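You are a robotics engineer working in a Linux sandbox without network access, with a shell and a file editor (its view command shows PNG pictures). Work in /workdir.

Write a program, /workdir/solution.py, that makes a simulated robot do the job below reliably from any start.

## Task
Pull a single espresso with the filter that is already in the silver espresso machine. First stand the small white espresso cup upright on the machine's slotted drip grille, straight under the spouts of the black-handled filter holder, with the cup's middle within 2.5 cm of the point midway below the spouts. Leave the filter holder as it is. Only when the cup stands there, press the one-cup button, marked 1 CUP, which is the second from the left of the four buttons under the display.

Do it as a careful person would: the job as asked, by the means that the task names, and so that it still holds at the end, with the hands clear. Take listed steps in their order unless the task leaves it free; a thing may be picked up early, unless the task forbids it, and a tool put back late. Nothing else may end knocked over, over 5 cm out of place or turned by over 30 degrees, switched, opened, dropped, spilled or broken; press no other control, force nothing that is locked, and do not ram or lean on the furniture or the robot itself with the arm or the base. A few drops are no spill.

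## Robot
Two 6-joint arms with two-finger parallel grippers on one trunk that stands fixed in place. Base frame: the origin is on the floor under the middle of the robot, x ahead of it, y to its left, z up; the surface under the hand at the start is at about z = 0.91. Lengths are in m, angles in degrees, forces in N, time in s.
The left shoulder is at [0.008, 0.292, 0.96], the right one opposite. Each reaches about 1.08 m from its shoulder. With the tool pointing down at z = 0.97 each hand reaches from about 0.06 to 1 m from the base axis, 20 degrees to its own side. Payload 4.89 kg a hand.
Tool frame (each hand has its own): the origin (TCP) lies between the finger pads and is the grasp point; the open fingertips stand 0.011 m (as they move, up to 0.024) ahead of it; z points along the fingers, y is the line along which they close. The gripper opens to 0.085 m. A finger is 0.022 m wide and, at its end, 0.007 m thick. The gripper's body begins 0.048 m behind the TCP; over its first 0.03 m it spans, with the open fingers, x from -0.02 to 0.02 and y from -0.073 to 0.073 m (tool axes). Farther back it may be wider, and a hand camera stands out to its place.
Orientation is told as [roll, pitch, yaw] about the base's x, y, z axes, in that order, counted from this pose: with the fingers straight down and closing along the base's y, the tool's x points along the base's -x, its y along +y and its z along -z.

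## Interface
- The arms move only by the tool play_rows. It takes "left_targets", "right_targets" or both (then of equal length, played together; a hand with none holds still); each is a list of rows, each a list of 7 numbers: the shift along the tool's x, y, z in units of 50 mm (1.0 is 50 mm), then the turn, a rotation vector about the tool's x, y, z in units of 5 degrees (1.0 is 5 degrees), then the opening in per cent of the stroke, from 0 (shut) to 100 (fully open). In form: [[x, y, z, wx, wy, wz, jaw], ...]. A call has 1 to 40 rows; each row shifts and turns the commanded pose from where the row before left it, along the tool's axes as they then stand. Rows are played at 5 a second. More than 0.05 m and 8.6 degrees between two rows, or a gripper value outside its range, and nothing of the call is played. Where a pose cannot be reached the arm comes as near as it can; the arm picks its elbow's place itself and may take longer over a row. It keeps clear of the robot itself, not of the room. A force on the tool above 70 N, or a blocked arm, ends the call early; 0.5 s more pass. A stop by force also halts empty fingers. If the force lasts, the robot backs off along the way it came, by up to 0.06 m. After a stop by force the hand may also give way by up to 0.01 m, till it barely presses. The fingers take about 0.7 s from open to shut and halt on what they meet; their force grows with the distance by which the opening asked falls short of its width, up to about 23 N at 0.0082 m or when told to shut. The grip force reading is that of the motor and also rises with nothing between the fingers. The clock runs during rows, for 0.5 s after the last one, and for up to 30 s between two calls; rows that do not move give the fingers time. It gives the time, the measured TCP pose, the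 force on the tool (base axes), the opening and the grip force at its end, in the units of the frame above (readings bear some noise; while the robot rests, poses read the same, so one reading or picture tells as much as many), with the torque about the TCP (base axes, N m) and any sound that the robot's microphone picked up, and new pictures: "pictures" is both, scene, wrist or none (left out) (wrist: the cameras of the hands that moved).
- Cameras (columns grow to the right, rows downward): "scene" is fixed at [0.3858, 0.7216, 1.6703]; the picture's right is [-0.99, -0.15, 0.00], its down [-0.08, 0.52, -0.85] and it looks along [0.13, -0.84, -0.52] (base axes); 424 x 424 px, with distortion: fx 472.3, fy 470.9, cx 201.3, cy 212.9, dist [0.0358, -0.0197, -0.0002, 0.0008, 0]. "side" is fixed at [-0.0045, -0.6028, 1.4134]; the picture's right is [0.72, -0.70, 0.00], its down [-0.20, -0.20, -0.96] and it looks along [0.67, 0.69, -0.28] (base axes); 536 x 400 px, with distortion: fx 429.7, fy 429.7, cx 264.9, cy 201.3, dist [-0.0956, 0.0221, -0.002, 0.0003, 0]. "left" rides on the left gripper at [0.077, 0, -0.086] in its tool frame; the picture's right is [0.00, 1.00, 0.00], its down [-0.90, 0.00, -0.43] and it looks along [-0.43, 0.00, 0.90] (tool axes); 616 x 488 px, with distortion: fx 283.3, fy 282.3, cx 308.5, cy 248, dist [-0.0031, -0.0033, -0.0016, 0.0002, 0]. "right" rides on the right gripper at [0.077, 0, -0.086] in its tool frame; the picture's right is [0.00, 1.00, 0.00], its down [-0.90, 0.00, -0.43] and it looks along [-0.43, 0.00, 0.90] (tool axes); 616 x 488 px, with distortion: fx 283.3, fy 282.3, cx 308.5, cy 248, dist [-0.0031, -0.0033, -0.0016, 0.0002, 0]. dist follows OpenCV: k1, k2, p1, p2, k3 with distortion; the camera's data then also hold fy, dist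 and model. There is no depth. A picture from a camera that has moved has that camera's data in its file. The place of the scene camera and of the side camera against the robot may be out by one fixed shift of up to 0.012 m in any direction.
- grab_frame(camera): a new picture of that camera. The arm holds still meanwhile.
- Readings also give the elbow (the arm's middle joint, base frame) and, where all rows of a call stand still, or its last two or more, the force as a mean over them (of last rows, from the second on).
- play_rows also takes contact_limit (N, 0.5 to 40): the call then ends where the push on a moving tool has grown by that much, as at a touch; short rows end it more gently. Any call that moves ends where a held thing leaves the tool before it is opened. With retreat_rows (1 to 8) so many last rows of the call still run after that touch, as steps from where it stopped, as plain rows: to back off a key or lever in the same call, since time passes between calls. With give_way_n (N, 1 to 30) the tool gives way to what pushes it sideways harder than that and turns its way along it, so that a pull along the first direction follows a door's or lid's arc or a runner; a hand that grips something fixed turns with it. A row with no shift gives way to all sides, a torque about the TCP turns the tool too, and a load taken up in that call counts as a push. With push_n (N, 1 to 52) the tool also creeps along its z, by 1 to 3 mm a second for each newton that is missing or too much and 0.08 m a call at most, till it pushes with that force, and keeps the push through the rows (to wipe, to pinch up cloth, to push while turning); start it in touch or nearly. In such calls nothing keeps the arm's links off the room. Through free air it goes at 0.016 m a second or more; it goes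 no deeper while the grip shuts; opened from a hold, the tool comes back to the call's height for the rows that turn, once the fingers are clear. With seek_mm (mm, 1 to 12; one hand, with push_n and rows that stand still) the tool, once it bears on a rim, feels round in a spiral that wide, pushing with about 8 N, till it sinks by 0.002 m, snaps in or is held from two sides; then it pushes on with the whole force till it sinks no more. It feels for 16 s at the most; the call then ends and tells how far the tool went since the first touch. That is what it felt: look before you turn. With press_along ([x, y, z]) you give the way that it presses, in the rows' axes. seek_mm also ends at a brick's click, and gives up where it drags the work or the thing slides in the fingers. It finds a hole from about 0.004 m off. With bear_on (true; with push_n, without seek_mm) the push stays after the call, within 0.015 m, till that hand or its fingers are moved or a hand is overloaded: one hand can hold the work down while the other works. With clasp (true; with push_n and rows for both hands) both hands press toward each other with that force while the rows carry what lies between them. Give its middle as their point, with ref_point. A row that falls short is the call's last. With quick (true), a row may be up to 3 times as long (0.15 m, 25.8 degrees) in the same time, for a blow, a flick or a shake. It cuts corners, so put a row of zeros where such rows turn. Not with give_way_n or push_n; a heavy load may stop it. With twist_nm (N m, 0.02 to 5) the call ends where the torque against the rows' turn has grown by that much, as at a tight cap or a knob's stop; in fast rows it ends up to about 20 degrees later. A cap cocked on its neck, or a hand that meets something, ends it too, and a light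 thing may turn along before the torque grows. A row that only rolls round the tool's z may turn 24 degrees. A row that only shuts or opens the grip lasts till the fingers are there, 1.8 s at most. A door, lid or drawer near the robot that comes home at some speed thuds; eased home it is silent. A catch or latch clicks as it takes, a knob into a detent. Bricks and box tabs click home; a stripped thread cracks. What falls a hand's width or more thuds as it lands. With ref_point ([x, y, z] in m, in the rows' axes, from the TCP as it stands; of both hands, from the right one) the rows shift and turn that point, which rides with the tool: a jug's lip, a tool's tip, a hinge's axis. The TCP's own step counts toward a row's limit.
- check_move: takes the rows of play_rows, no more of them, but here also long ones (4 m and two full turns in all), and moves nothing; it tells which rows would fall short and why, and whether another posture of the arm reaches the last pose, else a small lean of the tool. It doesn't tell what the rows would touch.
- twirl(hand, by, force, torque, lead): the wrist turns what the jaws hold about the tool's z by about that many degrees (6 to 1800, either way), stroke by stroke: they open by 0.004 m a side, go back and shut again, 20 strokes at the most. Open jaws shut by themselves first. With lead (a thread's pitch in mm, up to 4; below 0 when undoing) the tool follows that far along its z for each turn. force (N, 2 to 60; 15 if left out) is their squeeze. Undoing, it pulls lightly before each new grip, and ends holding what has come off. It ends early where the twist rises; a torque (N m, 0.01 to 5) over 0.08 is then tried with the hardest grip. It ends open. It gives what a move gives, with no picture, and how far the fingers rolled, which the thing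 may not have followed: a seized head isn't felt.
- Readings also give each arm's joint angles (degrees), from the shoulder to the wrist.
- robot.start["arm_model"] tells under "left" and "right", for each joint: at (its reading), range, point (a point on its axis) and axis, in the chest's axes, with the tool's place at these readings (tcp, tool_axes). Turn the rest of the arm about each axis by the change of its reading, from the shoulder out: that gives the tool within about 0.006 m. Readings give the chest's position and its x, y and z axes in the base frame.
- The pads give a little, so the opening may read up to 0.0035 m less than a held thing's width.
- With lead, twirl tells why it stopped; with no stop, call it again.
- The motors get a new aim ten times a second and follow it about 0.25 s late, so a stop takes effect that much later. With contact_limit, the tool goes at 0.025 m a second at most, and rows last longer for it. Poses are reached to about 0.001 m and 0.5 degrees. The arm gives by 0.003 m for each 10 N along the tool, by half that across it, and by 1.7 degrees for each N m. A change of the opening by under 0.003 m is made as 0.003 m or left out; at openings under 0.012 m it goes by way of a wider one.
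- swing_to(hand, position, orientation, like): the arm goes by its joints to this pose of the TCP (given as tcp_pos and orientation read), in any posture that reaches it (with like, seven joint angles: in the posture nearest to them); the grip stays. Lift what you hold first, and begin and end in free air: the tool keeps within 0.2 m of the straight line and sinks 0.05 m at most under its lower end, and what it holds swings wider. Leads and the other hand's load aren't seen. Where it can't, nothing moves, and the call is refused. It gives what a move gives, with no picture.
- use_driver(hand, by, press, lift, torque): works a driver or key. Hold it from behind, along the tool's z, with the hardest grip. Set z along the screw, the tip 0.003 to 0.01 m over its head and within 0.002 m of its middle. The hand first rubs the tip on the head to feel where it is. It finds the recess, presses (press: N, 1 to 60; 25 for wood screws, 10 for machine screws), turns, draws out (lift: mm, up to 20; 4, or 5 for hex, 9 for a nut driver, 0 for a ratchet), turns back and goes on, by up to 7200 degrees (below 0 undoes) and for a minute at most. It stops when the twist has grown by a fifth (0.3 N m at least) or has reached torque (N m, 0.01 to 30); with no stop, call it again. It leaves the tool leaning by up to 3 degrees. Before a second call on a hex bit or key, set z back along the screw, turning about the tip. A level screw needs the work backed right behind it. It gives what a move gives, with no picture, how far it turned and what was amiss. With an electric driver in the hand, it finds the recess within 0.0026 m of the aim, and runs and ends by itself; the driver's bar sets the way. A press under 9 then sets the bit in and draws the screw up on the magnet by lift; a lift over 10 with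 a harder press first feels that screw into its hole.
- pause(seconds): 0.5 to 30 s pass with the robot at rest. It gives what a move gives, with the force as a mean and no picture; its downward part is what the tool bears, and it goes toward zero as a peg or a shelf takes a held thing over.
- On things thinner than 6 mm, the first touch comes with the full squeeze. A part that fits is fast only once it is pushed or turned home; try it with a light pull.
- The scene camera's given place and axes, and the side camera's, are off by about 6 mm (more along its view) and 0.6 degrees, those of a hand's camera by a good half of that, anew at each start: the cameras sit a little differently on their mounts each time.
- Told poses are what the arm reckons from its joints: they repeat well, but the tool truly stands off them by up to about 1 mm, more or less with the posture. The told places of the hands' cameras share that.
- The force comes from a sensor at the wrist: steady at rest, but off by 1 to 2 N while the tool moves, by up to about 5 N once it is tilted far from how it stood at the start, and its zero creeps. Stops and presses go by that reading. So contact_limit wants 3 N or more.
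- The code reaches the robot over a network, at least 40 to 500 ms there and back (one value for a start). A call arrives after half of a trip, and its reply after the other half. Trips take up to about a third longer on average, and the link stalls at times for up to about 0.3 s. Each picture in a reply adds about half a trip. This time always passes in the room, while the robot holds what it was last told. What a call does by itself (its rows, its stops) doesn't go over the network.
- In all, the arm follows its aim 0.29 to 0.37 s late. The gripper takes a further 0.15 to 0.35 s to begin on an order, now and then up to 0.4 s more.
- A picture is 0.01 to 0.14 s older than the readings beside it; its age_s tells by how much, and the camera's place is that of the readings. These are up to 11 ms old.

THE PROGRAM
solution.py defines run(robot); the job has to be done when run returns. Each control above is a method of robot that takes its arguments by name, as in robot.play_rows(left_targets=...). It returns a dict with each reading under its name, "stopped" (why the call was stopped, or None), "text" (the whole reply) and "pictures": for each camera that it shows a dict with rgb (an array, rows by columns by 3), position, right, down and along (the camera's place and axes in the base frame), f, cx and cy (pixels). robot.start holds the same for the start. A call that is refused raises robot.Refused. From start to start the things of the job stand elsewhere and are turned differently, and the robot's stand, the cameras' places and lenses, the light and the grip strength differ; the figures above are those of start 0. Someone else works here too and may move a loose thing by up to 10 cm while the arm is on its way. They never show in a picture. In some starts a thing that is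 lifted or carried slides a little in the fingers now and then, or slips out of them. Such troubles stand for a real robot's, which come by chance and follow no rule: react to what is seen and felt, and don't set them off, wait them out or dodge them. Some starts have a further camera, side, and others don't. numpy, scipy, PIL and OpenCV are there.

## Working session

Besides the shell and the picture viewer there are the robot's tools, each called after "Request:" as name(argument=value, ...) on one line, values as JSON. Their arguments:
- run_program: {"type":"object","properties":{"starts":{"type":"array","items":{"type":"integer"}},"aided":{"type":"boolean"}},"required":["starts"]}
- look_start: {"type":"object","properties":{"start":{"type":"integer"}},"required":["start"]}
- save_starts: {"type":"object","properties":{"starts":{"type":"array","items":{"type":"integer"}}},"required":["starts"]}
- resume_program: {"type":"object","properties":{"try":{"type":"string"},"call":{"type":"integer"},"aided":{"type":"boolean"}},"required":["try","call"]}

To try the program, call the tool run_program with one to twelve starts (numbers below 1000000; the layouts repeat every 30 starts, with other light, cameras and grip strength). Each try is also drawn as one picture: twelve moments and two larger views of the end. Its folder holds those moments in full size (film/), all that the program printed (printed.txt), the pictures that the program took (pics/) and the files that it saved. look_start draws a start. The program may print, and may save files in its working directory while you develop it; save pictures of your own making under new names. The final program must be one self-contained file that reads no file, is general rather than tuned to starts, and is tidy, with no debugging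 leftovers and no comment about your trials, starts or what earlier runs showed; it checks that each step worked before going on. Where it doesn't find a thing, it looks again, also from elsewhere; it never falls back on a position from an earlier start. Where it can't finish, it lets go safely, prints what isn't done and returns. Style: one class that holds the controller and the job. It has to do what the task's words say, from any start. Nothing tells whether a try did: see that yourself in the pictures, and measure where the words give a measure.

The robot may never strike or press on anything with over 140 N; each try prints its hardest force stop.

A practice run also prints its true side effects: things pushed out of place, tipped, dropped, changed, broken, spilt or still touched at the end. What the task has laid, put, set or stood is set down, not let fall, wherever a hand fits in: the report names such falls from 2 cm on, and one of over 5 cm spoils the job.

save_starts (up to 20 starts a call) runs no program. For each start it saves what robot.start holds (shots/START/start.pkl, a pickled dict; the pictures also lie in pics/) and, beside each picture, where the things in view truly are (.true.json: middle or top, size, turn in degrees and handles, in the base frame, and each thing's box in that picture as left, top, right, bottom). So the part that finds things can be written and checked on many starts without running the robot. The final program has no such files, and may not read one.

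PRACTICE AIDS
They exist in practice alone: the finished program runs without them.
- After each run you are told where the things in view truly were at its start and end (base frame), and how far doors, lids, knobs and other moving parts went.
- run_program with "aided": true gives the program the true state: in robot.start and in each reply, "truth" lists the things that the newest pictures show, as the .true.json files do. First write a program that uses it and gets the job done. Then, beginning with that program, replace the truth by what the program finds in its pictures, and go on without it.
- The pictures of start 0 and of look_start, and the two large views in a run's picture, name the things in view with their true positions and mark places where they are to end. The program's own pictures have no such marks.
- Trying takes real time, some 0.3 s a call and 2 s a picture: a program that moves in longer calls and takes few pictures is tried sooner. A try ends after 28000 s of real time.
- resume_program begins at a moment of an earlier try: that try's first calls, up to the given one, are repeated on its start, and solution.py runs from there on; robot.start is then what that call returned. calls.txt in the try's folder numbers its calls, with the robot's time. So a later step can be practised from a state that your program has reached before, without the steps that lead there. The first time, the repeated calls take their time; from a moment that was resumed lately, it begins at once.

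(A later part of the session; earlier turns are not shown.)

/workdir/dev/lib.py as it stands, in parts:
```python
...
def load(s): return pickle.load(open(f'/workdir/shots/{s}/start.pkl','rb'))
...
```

View /workdir/dev/v.png

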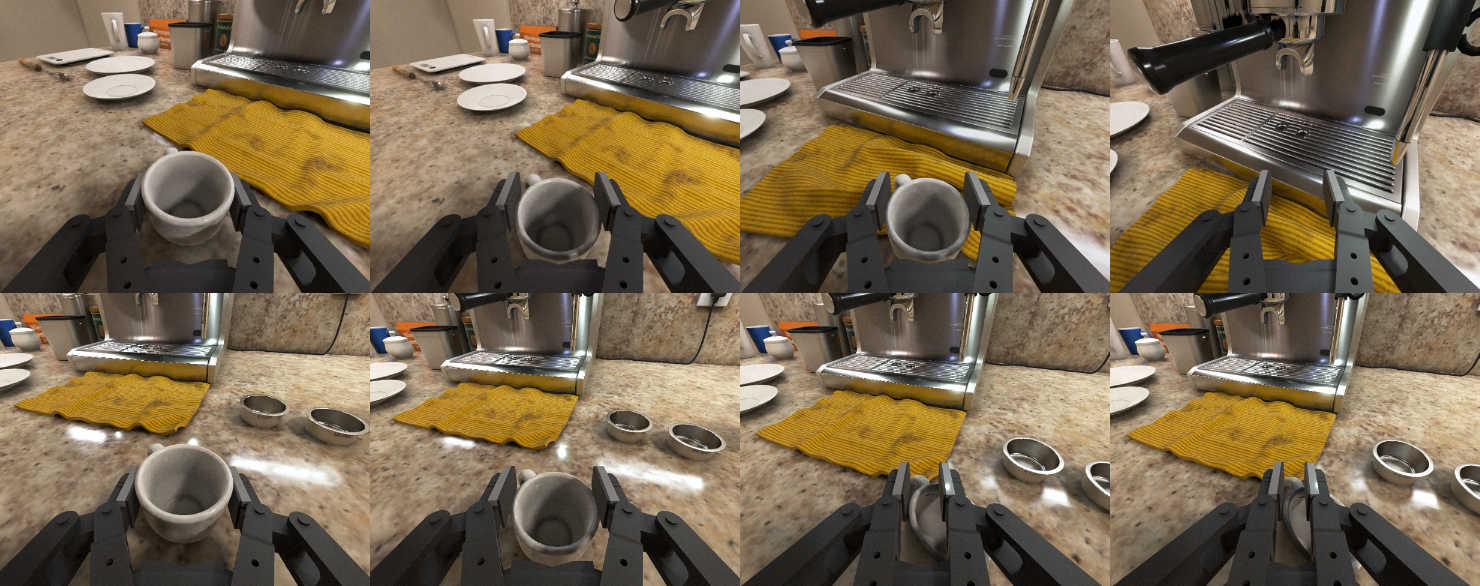

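```bash
cd /workdir && ls && ls dev runs && cat dev/lib.py && cat dev/collect2.py
```

```text
dev
pics
runs
shots
solution.py
start0
dev:
base.py
collect.py
collect2.py
grid.py
lib.py
m_right.png
m_scene.png
m_side.png
mont.py
spill_body.py
summ.py
t1.py
t2.py
t3.py
t4.py
t5.py
v.png
v2.png
v3.png
v5.png

runs:
003_start0
004_start0
005_start0
006_start0
007_start0
008_start0
009_start0
010_start1
010_start2
010_start21
010_start22
010_start4
010_start8
011_start10
011_start11
011_start12
011_start13
011_start14
011_start2
011_start22
011_start3
011_start5
011_start6
011_start7
011_start9
import pickle, json, numpy as np, cv2
from scipy.spatial.transform import Rotation as Rot
from scipy.optimize import least_squares
R0=np.diag([-1.,1,-1])
def rot(o): return Rot.from_euler('xyz',o,degrees=True).as_matrix()@R0
def rpy(R): return Rot.from_matrix(R@R0).as_euler('xyz',degrees=True)
def load(s): return pickle.load(open(f'/workdir/shots/{s}/start.pkl','rb'))
def truth(s,cam='scene'): return {x['name']:x for x in json.load(open(f'/workdir/shots/{s}/pics/000_{cam}.true.json'))['things']}
def K(c): return np.array([[c['f'],0,c['cx']],[0,c.get('fy',c['f']),c['cy']],[0,0,1]])
def CR(c): return np.array([c['right'],c['down'],c['along']],float)
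def proj(c,P):
    P=np.atleast_2d(np.array(P,float)); q=(P-c['position'])@CR(c).T
    return cv2.projectPoints(q,np.zeros(3),np.zeros(3),K(c),np.array(c.get('dist',np.zeros(5)),float))[0].reshape(-1,2)
def rays(c,uv):
    n=cv2.undistortPoints(np.array(uv,float).reshape(-1,1,2),K(c),np.array(c.get('dist',np.zeros(5)),float)).reshape(-1,2)
    d=np.c_[n,np.ones(len(n))]@CR(c); return d/np.linalg.norm(d,axis=1)[:,None]
def tri(obs):
    A=np.zeros((3,3));b=np.zeros(3)
    for c,uv in obs:
        d=rays(c,[uv])[0]; M=np.eye(3)-np.outer(d,d); A+=M; b+=M@np.array(c['position'])
    P=np.linalg.solve(A,b); return P,[round(float(np.linalg.norm(proj(c,P)[0]-uv)),1) for c,uv in obs]
def aim(yaw,dip,cam_up=True):
    y,d=np.radians([yaw,dip]); z=np.array([np.cos(y)*np.cos(d),np.sin(y)*np.cos(d),-np.sin(d)])
    x=np.array([np.cos(y)*np.sin(d),np.sin(y)*np.sin(d),np.cos(d)])*(1 if cam_up else -1)
    return np.c_[x,np.cross(z,x),z]
class Arm:
    def __init__(s,start,h):
        m=start['arm_model'][h]; s.m=m; s.at=np.array(m['at']); s.c=np.array(start['chest position'])
    def fk(s,q):
        R=np.eye(3);t=np.zeros(3);pts=[];ax=[]
        for i in range(7):
            a=np.array(s.m['axis'][i]);p=np.array(s.m['point'][i])
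            pts.append(R@p+t+s.c); ax.append(R@a)
            Ri=Rot.from_rotvec(a*np.radians(q[i]-s.at[i])).as_matrix()
            t=R@(p-Ri@p)+t; R=R@Ri
        return R@np.array(s.m['tcp'])+t+s.c, R@np.array(s.m['tool_axes']).T, np.array(pts), np.array(ax)
    def ik(s,p,R,q0):
        idx=[0,1,3,4,5,6]
        def f(x):
            q=np.zeros(7);q[idx]=x;pp,RR,_,_=s.fk(q)
            return np.r_[pp-p,0.3*Rot.from_matrix(RR@R.T).as_rotvec()]
        r=least_squares(f,np.array(q0,float)[idx],x_scale=50);q=np.zeros(7);q[idx]=r.x
        return q,np.linalg.norm(r.fun)
import pickle
import numpy as np
from scipy.spatial.transform import Rotation as Rot
R0=np.diag([-1.,1,-1]); UP=np.array([0,0,1.])
def rot(o): return Rot.from_euler('xyz',o,degrees=True).as_matrix()@R0
def rpy(R): return [float(a) for a in Rot.from_matrix(R@R0).as_euler('xyz',degrees=True)]
def hd(y): return np.array([np.cos(np.radians(y)),np.sin(np.radians(y)),0])
def aim(yaw,dip,roll=0):
    d=np.radians(dip); z=hd(yaw)*np.cos(d)-UP*np.sin(d); x=hd(yaw)*np.sin(d)+UP*np.cos(d)
    return np.c_[x,np.cross(z,x),z]@Rot.from_euler('z',roll,degrees=True).as_matrix()
def wrap(a): return (a+180)%360-180
class B:
    def __init__(s,robot): s.r=robot; s.s=dict(robot.start); s.jaw={'left':100,'right':100}; s.log=[]; s.T={}; s.take(dict(robot.start),'start')
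    def pose(s,h): return np.array(s.s[h+'_tcp_pos']),rot(s.s[h+'_orientation'])
    def take(s,r,tag=''):
        s.s.update(r)
        for t in r.get('truth',[]): s.T[t['name']]=t
        s.log.append((tag,{**s.s,'pictures':r.get('pictures',{}),'truth':dict(s.T),'text':r['text'],'stopped':r['stopped']}))
        return r
    def move(s,h,p=None,R=None,jaw=None,step=0.035,look=False,tag='',still=0,**kw):
        p0,Ra=s.pose(h); R=Ra if R is None else R; p=p0 if p is None else p
        if jaw is not None: s.jaw[h]=jaw
        rv=Rot.from_matrix(Ra.T@R).as_rotvec(); d=np.array(p)-p0
        n=max(1,int(np.ceil(max(np.linalg.norm(d)/step,np.degrees(np.linalg.norm(rv))/7))))
        rows=[]
        for i in range(n):
            Ri=Ra@Rot.from_rotvec(rv*i/n).as_matrix()
            rows.append([*map(float,Ri.T@d/n/0.05),*map(float,np.degrees(rv)/n/5),s.jaw[h]])
        rows+=[[0,0,0,0,0,0,s.jaw[h]]]*(still+2*look)
        r=s.take(s.r.play_rows(**{h+'_targets':rows},pictures='wrist' if look else 'none',**kw),tag)
        e=np.linalg.norm(s.pose(h)[0]-p)
        if e>0.004 and tag!='down' and tag!='press': print('!',tag,round(e,3),(r['stopped'] or '')[:90])
        return r
    def cup(s):
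        c=s.T['espresso cup']; return np.array(c['centre'])-0.012*hd(c['yaw'])-0.028*UP,c['yaw'],c['tilt']
def run(robot):
    b=B(robot)
    try: job(b,robot)
    finally: pickle.dump(b.log,open('log.pkl','wb'))

def j1r(p,R):
    v=(p-.242*R[:,2])[:2]-[.06,-.42]; r=np.linalg.norm(v)
    return np.degrees(np.arctan2(v[1],v[0])-np.arcsin(min(1,.133/r))),r
def job(b,robot):
    def level():
        b.move('right',[.42,-.1,1.28],rot([0,0,0]))
        b.take(robot.swing_to(hand='right',position=[.48,-.08,1.22],orientation=rpy(aim(18,10)),like=[30,0,0,100,0,-100,0]),'swing')
    def down():
        b.move('right',[.48,-.08,1.22],aim(18,10))
        b.take(robot.swing_to(hand='right',position=[.42,-.1,1.28],orientation=[0,0,0],like=[25,0,0,70,70,90,25]),'swing')
    b.move('left',[.38,.27,1.55])
    level()
    b.move('right',[.48,-.03,1.2],aim(10,0),look=True,tag='first')
    spot=np.array(b.T['brewing spot']['top']); Bt=spot+[-.083,0,.241]
    for o,y,d,r in [((-.16,-.07,-.03),15,0,-35),((-.16,.05,-.03),-5,0,35),((-.12,0,-.05),0,-8,0),((-.14,-.12,.03),30,14,0),((-.2,-.02,-.1),5,0,0)]:
        b.move('right',Bt+o,aim(y,d,r),look=True,tag='survey')
    b.move('right',Bt+[-.22,-.05,-.02],aim(15,10))
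    for attempt in range(6):
        foot,h,tilt=b.cup()
        if tilt>15:
            print('cup tilted',b.T['espresso cup']); down(); b.move('right',[min(foot[0],.55),foot[1],1.2],look=True,tag='lying'); return
        cand=[]
        for y in np.arange(0,61,2.5):
            js=[j1r(foot-k*hd(y),aim(y,14)) for k in (0,.09)]
            if all(j>-5 and r>.23 and abs(j-y)<45 for j,r in js) and (abs(wrap(h-y))<45 or abs(wrap(h-y-180))<18):
                cand.append((abs(y-28)*.3+min(abs(wrap(h-y))*.5,2*abs(wrap(h-y-180))+5),y))
        if foot[2]>.94: cand=[(0,28)]
        if not cand:
            down(); b.move('right',look=True,tag='high')
            foot,h,tilt=b.cup()
            turn=wrap(28-h); a=min((h,h-180,h+180),key=lambda a:max(abs(a),abs(a+turn)))
            e=float(np.clip(a+turn,-120,120))
            b.move('right',foot+[0,0,.16],rot([0,0,0]),look=True,tag='top')
            if np.linalg.norm(b.cup()[0]-foot)>.01: print('moved at top',b.cup()[0]-foot); level(); continue
            b.move('right',foot+[0,0,.10],rot([0,0,a]),look=True,tag='top')
            if np.linalg.norm(b.cup()[0]-foot)>.01: print('moved at top2',b.cup()[0]-foot); b.move('right',foot+[0,0,.2],rot([0,0,0])); level(); continue
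            b.move('right',foot+[0,0,.04],contact_limit=5,look=True,tag='taround'); b.move('right',jaw=0,still=3,look=True,tag='tgrip')
            st=[]
            def rel2(): return np.round(1000*(b.cup()[0]-b.pose('right')[0])@b.pose('right')[1]).astype(int).tolist(),b.cup()[2],round(b.s['right_width']*1000)
            st.append(rel2())
            b.move('right',foot+[0,0,.055]); g=np.r_[spot[:2]+[-.385,-.03],.91]
            b.move('right',g+[0,0,.055],rot([0,0,e]),look=True,tag='theld'); st.append(rel2())
            b.move('right',g+[0,0,.03],contact_limit=3,tag='down'); b.move('right',jaw=100,still=3)
            b.move('right',g+[0,0,.11],look=True,tag='top'); b.move('right',g+[0,0,.25],rot([0,0,0]),look=True,tag='top')
            print('restaged',round(a),round(e),st,np.round(b.cup()[0]-g,3),b.cup()[1:])
            level()
            continue
        y=min(cand)[1]; R=aim(y,14); f=hd(y)
        if foot[2]>.94: b.move('right',foot-.24*f+.07*UP,R)
        b.move('right',foot-.09*f+(.09 if foot[2]<.94 else .045)*UP,R,jaw=100,look=True,tag='pre')
        if np.linalg.norm(b.cup()[0]-foot)>.01: print('moved at pre',b.cup()[0]-foot); b.move('right',foot-.09*f+.17*UP); continue
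        b.move('right',foot-.065*f+.043*UP,R,look=True,tag='pre')
        if np.linalg.norm(b.cup()[0]-foot)>.01: print('moved at pre2',b.cup()[0]-foot); b.move('right',foot-.09*f+.17*UP); continue
        b.move('right',foot-.004*f+.043*UP,R,look=True,tag='around',contact_limit=5)
        b.move('right',jaw=0,still=3,look=True,tag='grip')
        def rel():
            p,Rr=b.pose('right'); c=b.T['espresso cup']; return np.round(1000*(b.cup()[0]-p)@np.c_[Rr[:,2]*[1,1,0]/np.cos(np.radians(14)),Rr[:,1],UP]).astype(int).tolist()+[c['tilt'],round(b.s['right_width']*1000)]
        st=[rel()]
        R=aim(28,14); f2=hd(28); t=spot+.043*UP-.004*f2
        ok=True
        if foot[2]<.94:
          b.move('right',foot-.004*f+.066*UP,look=True,tag='held'); st.append(rel())
          for p,kw in ((t-.25*f2-.026*UP,{}),(t-.18*f2+.012*UP,{}),(t-.08*f2+.012*UP,dict(contact_limit=5))):
            if b.s['right_width']<.04 or b.s['stopped']: break
            b.move('right',p,R,look=True,tag='held',**kw); st.append(rel())
        f=f2
        print('h',round(wrap(h-y)),'grip',b.s['right_grip_force'],[x for i,x in enumerate(st) if i==0 or np.abs(np.array(x)-st[i-1]).max()>1])
        if b.s['right_width']<.04 or b.s['stopped']:
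            b.take(robot.pause(seconds=1)); b.move('right',look=True,tag='lost')
            print('LOST',len(st),b.s['time'],b.T['espresso cup']['centre'],b.T['espresso cup']['tilt'],b.s['stopped'])
            p=b.pose('right')[0]; b.move('right',p+.02*UP,jaw=100); b.move('right',p-.08*f+.04*UP,look=True,tag='lost');b.move('right',[.5,-.08,1.15],look=True,tag='lost'); continue
        t=spot+b.pose('right')[0]-b.cup()[0]
        b.move('right',t+.008*UP,R,contact_limit=5,look=True,tag='held'); a=rel()
        b.move('right',t-.006*UP,R,contact_limit=3,tag='down')
        b.move('right',jaw=100,still=3,look=True,tag='around')
        p=b.pose('right')[0]
        b.move('right',p-.1*f+.005*UP,look=True,tag='placed')
        b.move('right',p-.24*f+.03*UP,look=True,tag='placed')
        b.move('right',Bt+[-.2,-.12,-.1],aim(28,0),look=True,tag='check')
        b.move('right',Bt+[-.2,-.02,-.1],aim(5,0),look=True,tag='check')
        print('off',a,np.round(1000*(b.cup()[0]-spot),1),b.cup()[1:])
        if np.linalg.norm(b.cup()[0]-spot)<.002: break
    else: return
    bt=Bt+[0,.017,0]
    b.move('right',bt+[-.14,0,0],aim(0,0),jaw=0,look=True,tag='ready')
    b.move('right',bt+[-.035,0,0])
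    r=b.move('right',bt+[-.012,0,0],contact_limit=6,step=0.003,tag='press')
    if r.get('heard')!='click': print('press',r.get('heard'),r['right_wrist_force'],r['right_tcp_pos'][0]-bt[0])
    b.move('right',bt+[-.14,0,0],look=True,tag='brew')
    b.take(robot.pause(seconds=8)); b.move('right',look=True,tag='end')
```

```bash
cd /workdir && cat dev/grid.py; cat > dev/ls.py <<'E'
import pickle,sys,numpy as np
L=pickle.load(open(sys.argv[1],'rb'))
for i,(t,d) in enumerate(L):
    if d['pictures']: print(i,t,list(d['pictures']),np.round(d['right_tcp_pos'],3),d['right_orientation'],d['right_width'])
E
python dev/ls.py runs/011_start2/log.pkl; python -c "
import pickle
L=pickle.load(open('runs/011_start2/log.pkl','rb'))
t,d=L[4]
print(t); print({k:(v if k!='rgb' else v.shape) for k,v in d['pictures']['right'].items()})
for k,v in d['truth'].items(): print(k,v)
"
```

```text
import sys, cv2, numpy as np
out=sys.argv[1]; n=int(sys.argv[2]); sc=float(sys.argv[3]); ims=[]
for f in sys.argv[4:]:
    im=cv2.imread(f); im=cv2.resize(im,(int(616*sc),int(488*sc)),interpolation=cv2.INTER_AREA if sc<1 else cv2.INTER_CUBIC); cv2.putText(im,f.split('/')[-3][-9:]+' '+f.split('/')[-1][:5],(5,18),0,0.55,(0,0,255),2); ims.append(im)
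while len(ims)%n: ims.append(np.zeros_like(ims[0]))
cv2.imwrite(out,np.vstack([np.hstack(ims[i:i+n]) for i in range(0,len(ims),n)]))
0 start ['scene', 'right', 'left', 'side'] [ 0.348 -0.171  1.312] [0.0, 0.0, 0.0] 0.0851
4 first ['right'] [ 0.48 -0.03  1.2 ] [-50.0, 89.8, 139.8] 0.0851
5 survey ['right'] [ 0.594 -0.07   1.172] [89.4, 54.9, -75.6] 0.0851
6 survey ['right'] [0.594 0.05  1.171] [-90.4, 54.8, 84.9] 0.0851
7 survey ['right'] [0.634 0.    1.153] [-179.9, 82.0, -0.2] 0.0851
8 survey ['right'] [ 0.614 -0.12   1.232] [0.7, 75.9, -149.3] 0.0851
9 survey ['right'] [ 0.554 -0.02   1.103] [-41.9, 90.0, 143.3] 0.0851
13 high ['right'] [ 0.42 -0.1   1.28] [-0.1, -0.1, 0.0] 0.0851
14 top ['right'] [ 0.331 -0.195  1.07 ] [0.0, 0.1, 0.0] 0.0851
15 top ['right'] [ 0.331 -0.195  1.011] [-0.1, 0.1, -111.9] 0.0851
16 taround ['right'] [ 0.331 -0.194  0.95 ] [-0.1, 0.1, -111.8] 0.0851
17 tgrip ['right'] [ 0.331 -0.194  0.95 ] [-0.1, 0.1, -111.8] 0.0601
19 theld ['right'] [ 0.453 -0.031  0.965] [0.1, -0.1, 27.6] 0.0601
22 top ['right'] [ 0.451 -0.03   1.02 ] [0.0, -0.1, 27.6] 0.0851
23 top ['right'] [ 0.452 -0.03   1.16 ] [-0.2, -0.3, 0.2] 0.0851
26 pre ['right'] [ 0.373 -0.07   1.   ] [0.4, 76.0, -152.2] 0.0851
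27 pre ['right'] [ 0.395 -0.06   0.953] [0.5, 76.0, -152.2] 0.0851
28 around ['right'] [ 0.449 -0.032  0.953] [-1.4, 76.2, -154.1] 0.0851
29 grip ['right'] [ 0.448 -0.032  0.953] [-1.4, 76.2, -154.1] 0.0596
30 held ['right'] [ 0.449 -0.032  0.976] [-1.4, 76.2, -154.1] 0.0596
31 held ['right'] [ 0.614 -0.118  0.978] [0.0, 75.9, -151.6] 0.0596
32 held ['right'] [ 0.674 -0.086  1.016] [0.0, 76.0, -152.0] 0.0596
33 held ['right'] [ 0.763 -0.039  1.016] [0.0, 76.0, -152.0] 0.0596
34 held ['right'] [ 0.832 -0.003  1.012] [0.0, 76.0, -152.0] 0.0596
36 around ['right'] [ 0.833 -0.003  1.004] [-0.1, 76.0, -152.1] 0.0851
37 placed ['right'] [ 0.744 -0.05   1.009] [-0.1, 76.1, -152.1] 0.0851
38 placed ['right'] [ 0.621 -0.115  1.034] [0.0, 76.0, -152.1] 0.0851
39 check ['right'] [ 0.554 -0.12   1.103] [-60.4, 89.9, 147.6] 0.0851
40 check ['right'] [ 0.554 -0.02   1.102] [-155.3, 89.7, 29.6] 0.0851
41 ready ['right'] [0.614 0.018 1.202] [50.6, 89.6, -129.1] 0.0
44 brew ['right'] [0.615 0.017 1.202] [51.5, 89.7, -128.2] 0.0
46 end ['right'] [0.615 0.017 1.202] [51.5, 89.7, -128.2] 0.0
first
{'position': array([ 0.3949, -0.0454,  1.2768]), 'right': array([ 0.1694, -0.9856, -0.0017]), 'down': array([-0.4273, -0.0718, -0.9013]), 'along': array([ 0.8881,  0.1534, -0.4333]), 'f': 283.3, 'cx': 308.5, 'cy': 248.0, 'fy': 282.3, 'dist': array([-0.0031, -0.0033, -0.0016,  0.0002,  0.    ]), 'model': 'radial', 'age_s': 0.023, 'rgb': (488, 616, 3)}
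espresso cup {'name': 'espresso cup', 'centre': [0.327, -0.206, 0.938], 'size': [0.084, 0.06, 0.056], 'yaw': -112.0, 'tilt': 0, 'foot_top_z': [0.91, 0.966], 'handles': [[0.312, -0.242, 0.947]]}
brewing spot {'name': 'brewing spot', 'top': [0.837, 0.0, 0.961], 'size': [0.072, 0.08], 'yaw': -90.0}
one-cup button {'name': 'one-cup button', 'centre': [0.757, 0.017, 1.202], 'handles': [[0.754, 0.017, 1.202]], 'moves': 'slides', 'axis': [1.0, 0.0, 0.0], 'now': -0.0, 'shut_open': [0.0, 0.002]}
power button {'name': 'power button', 'centre': [0.757, 0.051, 1.202], 'handles': [[0.754, 0.051, 1.202]], 'moves': 'slides', 'axis': [1.0, 0.0, 0.0], 'now': -0.0, 'shut_open': [0.0, 0.002]}
grind size dial {'name': 'grind size dial', 'centre': [0.785, 0.138, 1.238], 'handles': [[0.782, 0.138, 1.238]], 'moves': 'turns', 'axis': [1.0, 0.0, 0.0], 'pivot': [0.796, 0.138, 1.238], 'now': 60.0, 'shut_open': [0.0, 120.0]}
two-cup button {'name': 'two-cup button', 'centre': [0.757, -0.017, 1.202], 'handles': [[0.754, -0.017, 1.202]], 'moves': 'slides', 'axis': [1.0, 0.0, 0.0], 'now': -0.0, 'shut_open': [0.0, 0.002]}
hot water button {'name': 'hot water button', 'centre': [0.757, -0.051, 1.202], 'handles': [[0.754, -0.051, 1.202]], 'moves': 'slides', 'axis': [1.0, 0.0, 0.0], 'now': -0.0, 'shut_open': [0.0, 0.002]}
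steam knob {'name': 'steam knob', 'centre': [0.785, -0.138, 1.228], 'handles': [[0.782, -0.138, 1.228]], 'moves': 'turns', 'axis': [1.0, 0.0, 0.0], 'pivot': [0.796, -0.138, 1.228], 'now': 0.0, 'shut_open': [0.0, 90.0]}
yellow microfibre cloth {'name': 'yellow microfibre cloth', 'centre': [0.623, -0.025, 0.915], 'corners': [[0.724, 0.123, 0.913], [0.532, 0.129, 0.916], [0.523, -0.164, 0.925], [0.717, -0.18, 0.914]], 'top_z': 0.925, 'own_corners': [[0.532, 0.129, 0.916], [0.523, -0.164, 0.925], [0.717, -0.18, 0.914], [0.724, 0.123, 0.913]], 'lies_open': 0.98}
portafilter {'name': 'portafilter', 'centre': [0.776, 0.018, 1.088], 'size': [0.084, 0.207, 0.078], 'yaw': -105.0, 'tilt': 0, 'foot_top_z': [1.049, 1.127], 'handles': [[0.731, 0.03, 1.089]]}
steam wand {'name': 'steam wand', 'centre': [0.803, -0.149, 1.093], 'handles': [[0.809, -0.147, 1.116]], 'moves': 'turns', 'axis': [0.0, 1.0, 0.0], 'pivot': [0.818, -0.146, 1.15], 'now': -0.0, 'shut_open': [0.0, 38.0]}
double filter basket {'name': 'double filter basket', 'centre': [0.605, -0.275, 0.923], 'size': [0.069, 0.069, 0.027], 'yaw': -90.0, 'tilt': 0, 'foot_top_z': [0.91, 0.937]}
grind button {'name': 'grind button', 'centre': [0.795, 0.138, 1.185], 'handles': [[0.792, 0.138, 1.185]], 'moves': 'slides', 'axis': [1.0, 0.0, 0.0], 'now': -0.0, 'shut_open': [0.0, 0.002]}
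drip tray {'name': 'drip tray', 'centre': [0.802, 0.0, 0.939], 'size': [0.339, 0.154, 0.044], 'yaw': -90.0, 'tilt': 0, 'foot_top_z': [0.917, 0.961], 'handles': [[0.728, 0.0, 0.937]]}
blind filter basket {'name': 'blind filter basket', 'centre': [0.59, -0.365, 0.922], 'size': [0.069, 0.069, 0.023], 'yaw': -90.0, 'tilt': 0, 'foot_top_z': [0.91, 0.933]}
drip grille {'name': 'drip grille', 'centre': [0.816, 0.0, 0.957], 'size': [0.339, 0.127, 0.008], 'yaw': -90.0, 'tilt': 0, 'foot_top_z': [0.953, 0.961]}
saucer {'name': 'saucer', 'centre': [0.59, 0.27, 0.92], 'size': [0.15, 0.148, 0.02], 'yaw': -90.0, 'tilt': 0, 'foot_top_z': [0.91, 0.93]}
```

```bash
cd /workdir && cat > dev/show.py <<'E'
import pickle,sys,numpy as np,cv2
# show.py out ncols scale run:idx[:cam] ...
out=sys.argv[1]; n=int(sys.argv[2]); sc=float(sys.argv[3]); ims=[]; C={}
for a in sys.argv[4:]:
    p=a.split(':'); f=p[0] if '_' in p[0] else '011_start'+p[0]
    if f not in C: C={f:pickle.load(open(f'/workdir/runs/{f}/log.pkl','rb'))}
    t,d=C[f][int(p[1])]; im=d['pictures'][p[2] if len(p)>2 else 'right']['rgb'][...,::-1]
    im=cv2.resize(im,(int(616*sc),int(488*sc)),interpolation=cv2.INTER_AREA if sc<1 else cv2.INTER_CUBIC); cv2.putText(im,a+' '+t,(5,18),0,0.55,(0,0,255),2); ims.append(im)
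while len(ims)%n: ims.append(np.zeros_like(ims[0]))
cv2.imwrite(out,np.vstack([np.hstack(ims[i:i+n]) for i in range(0,len(ims),n)]))
E
python dev/show.py dev/v.png 3 1 2:4 2:5 2:6 2:7 2:8 2:9; python dev/show.py dev/v2.png 3 1 2:13 2:14 2:15 2:26 2:27 2:29;  python dev/show.py dev/v3.png 3 1 2:30 2:33 2:34 2:37 2:39 2:40
```

```text
(no output)
```

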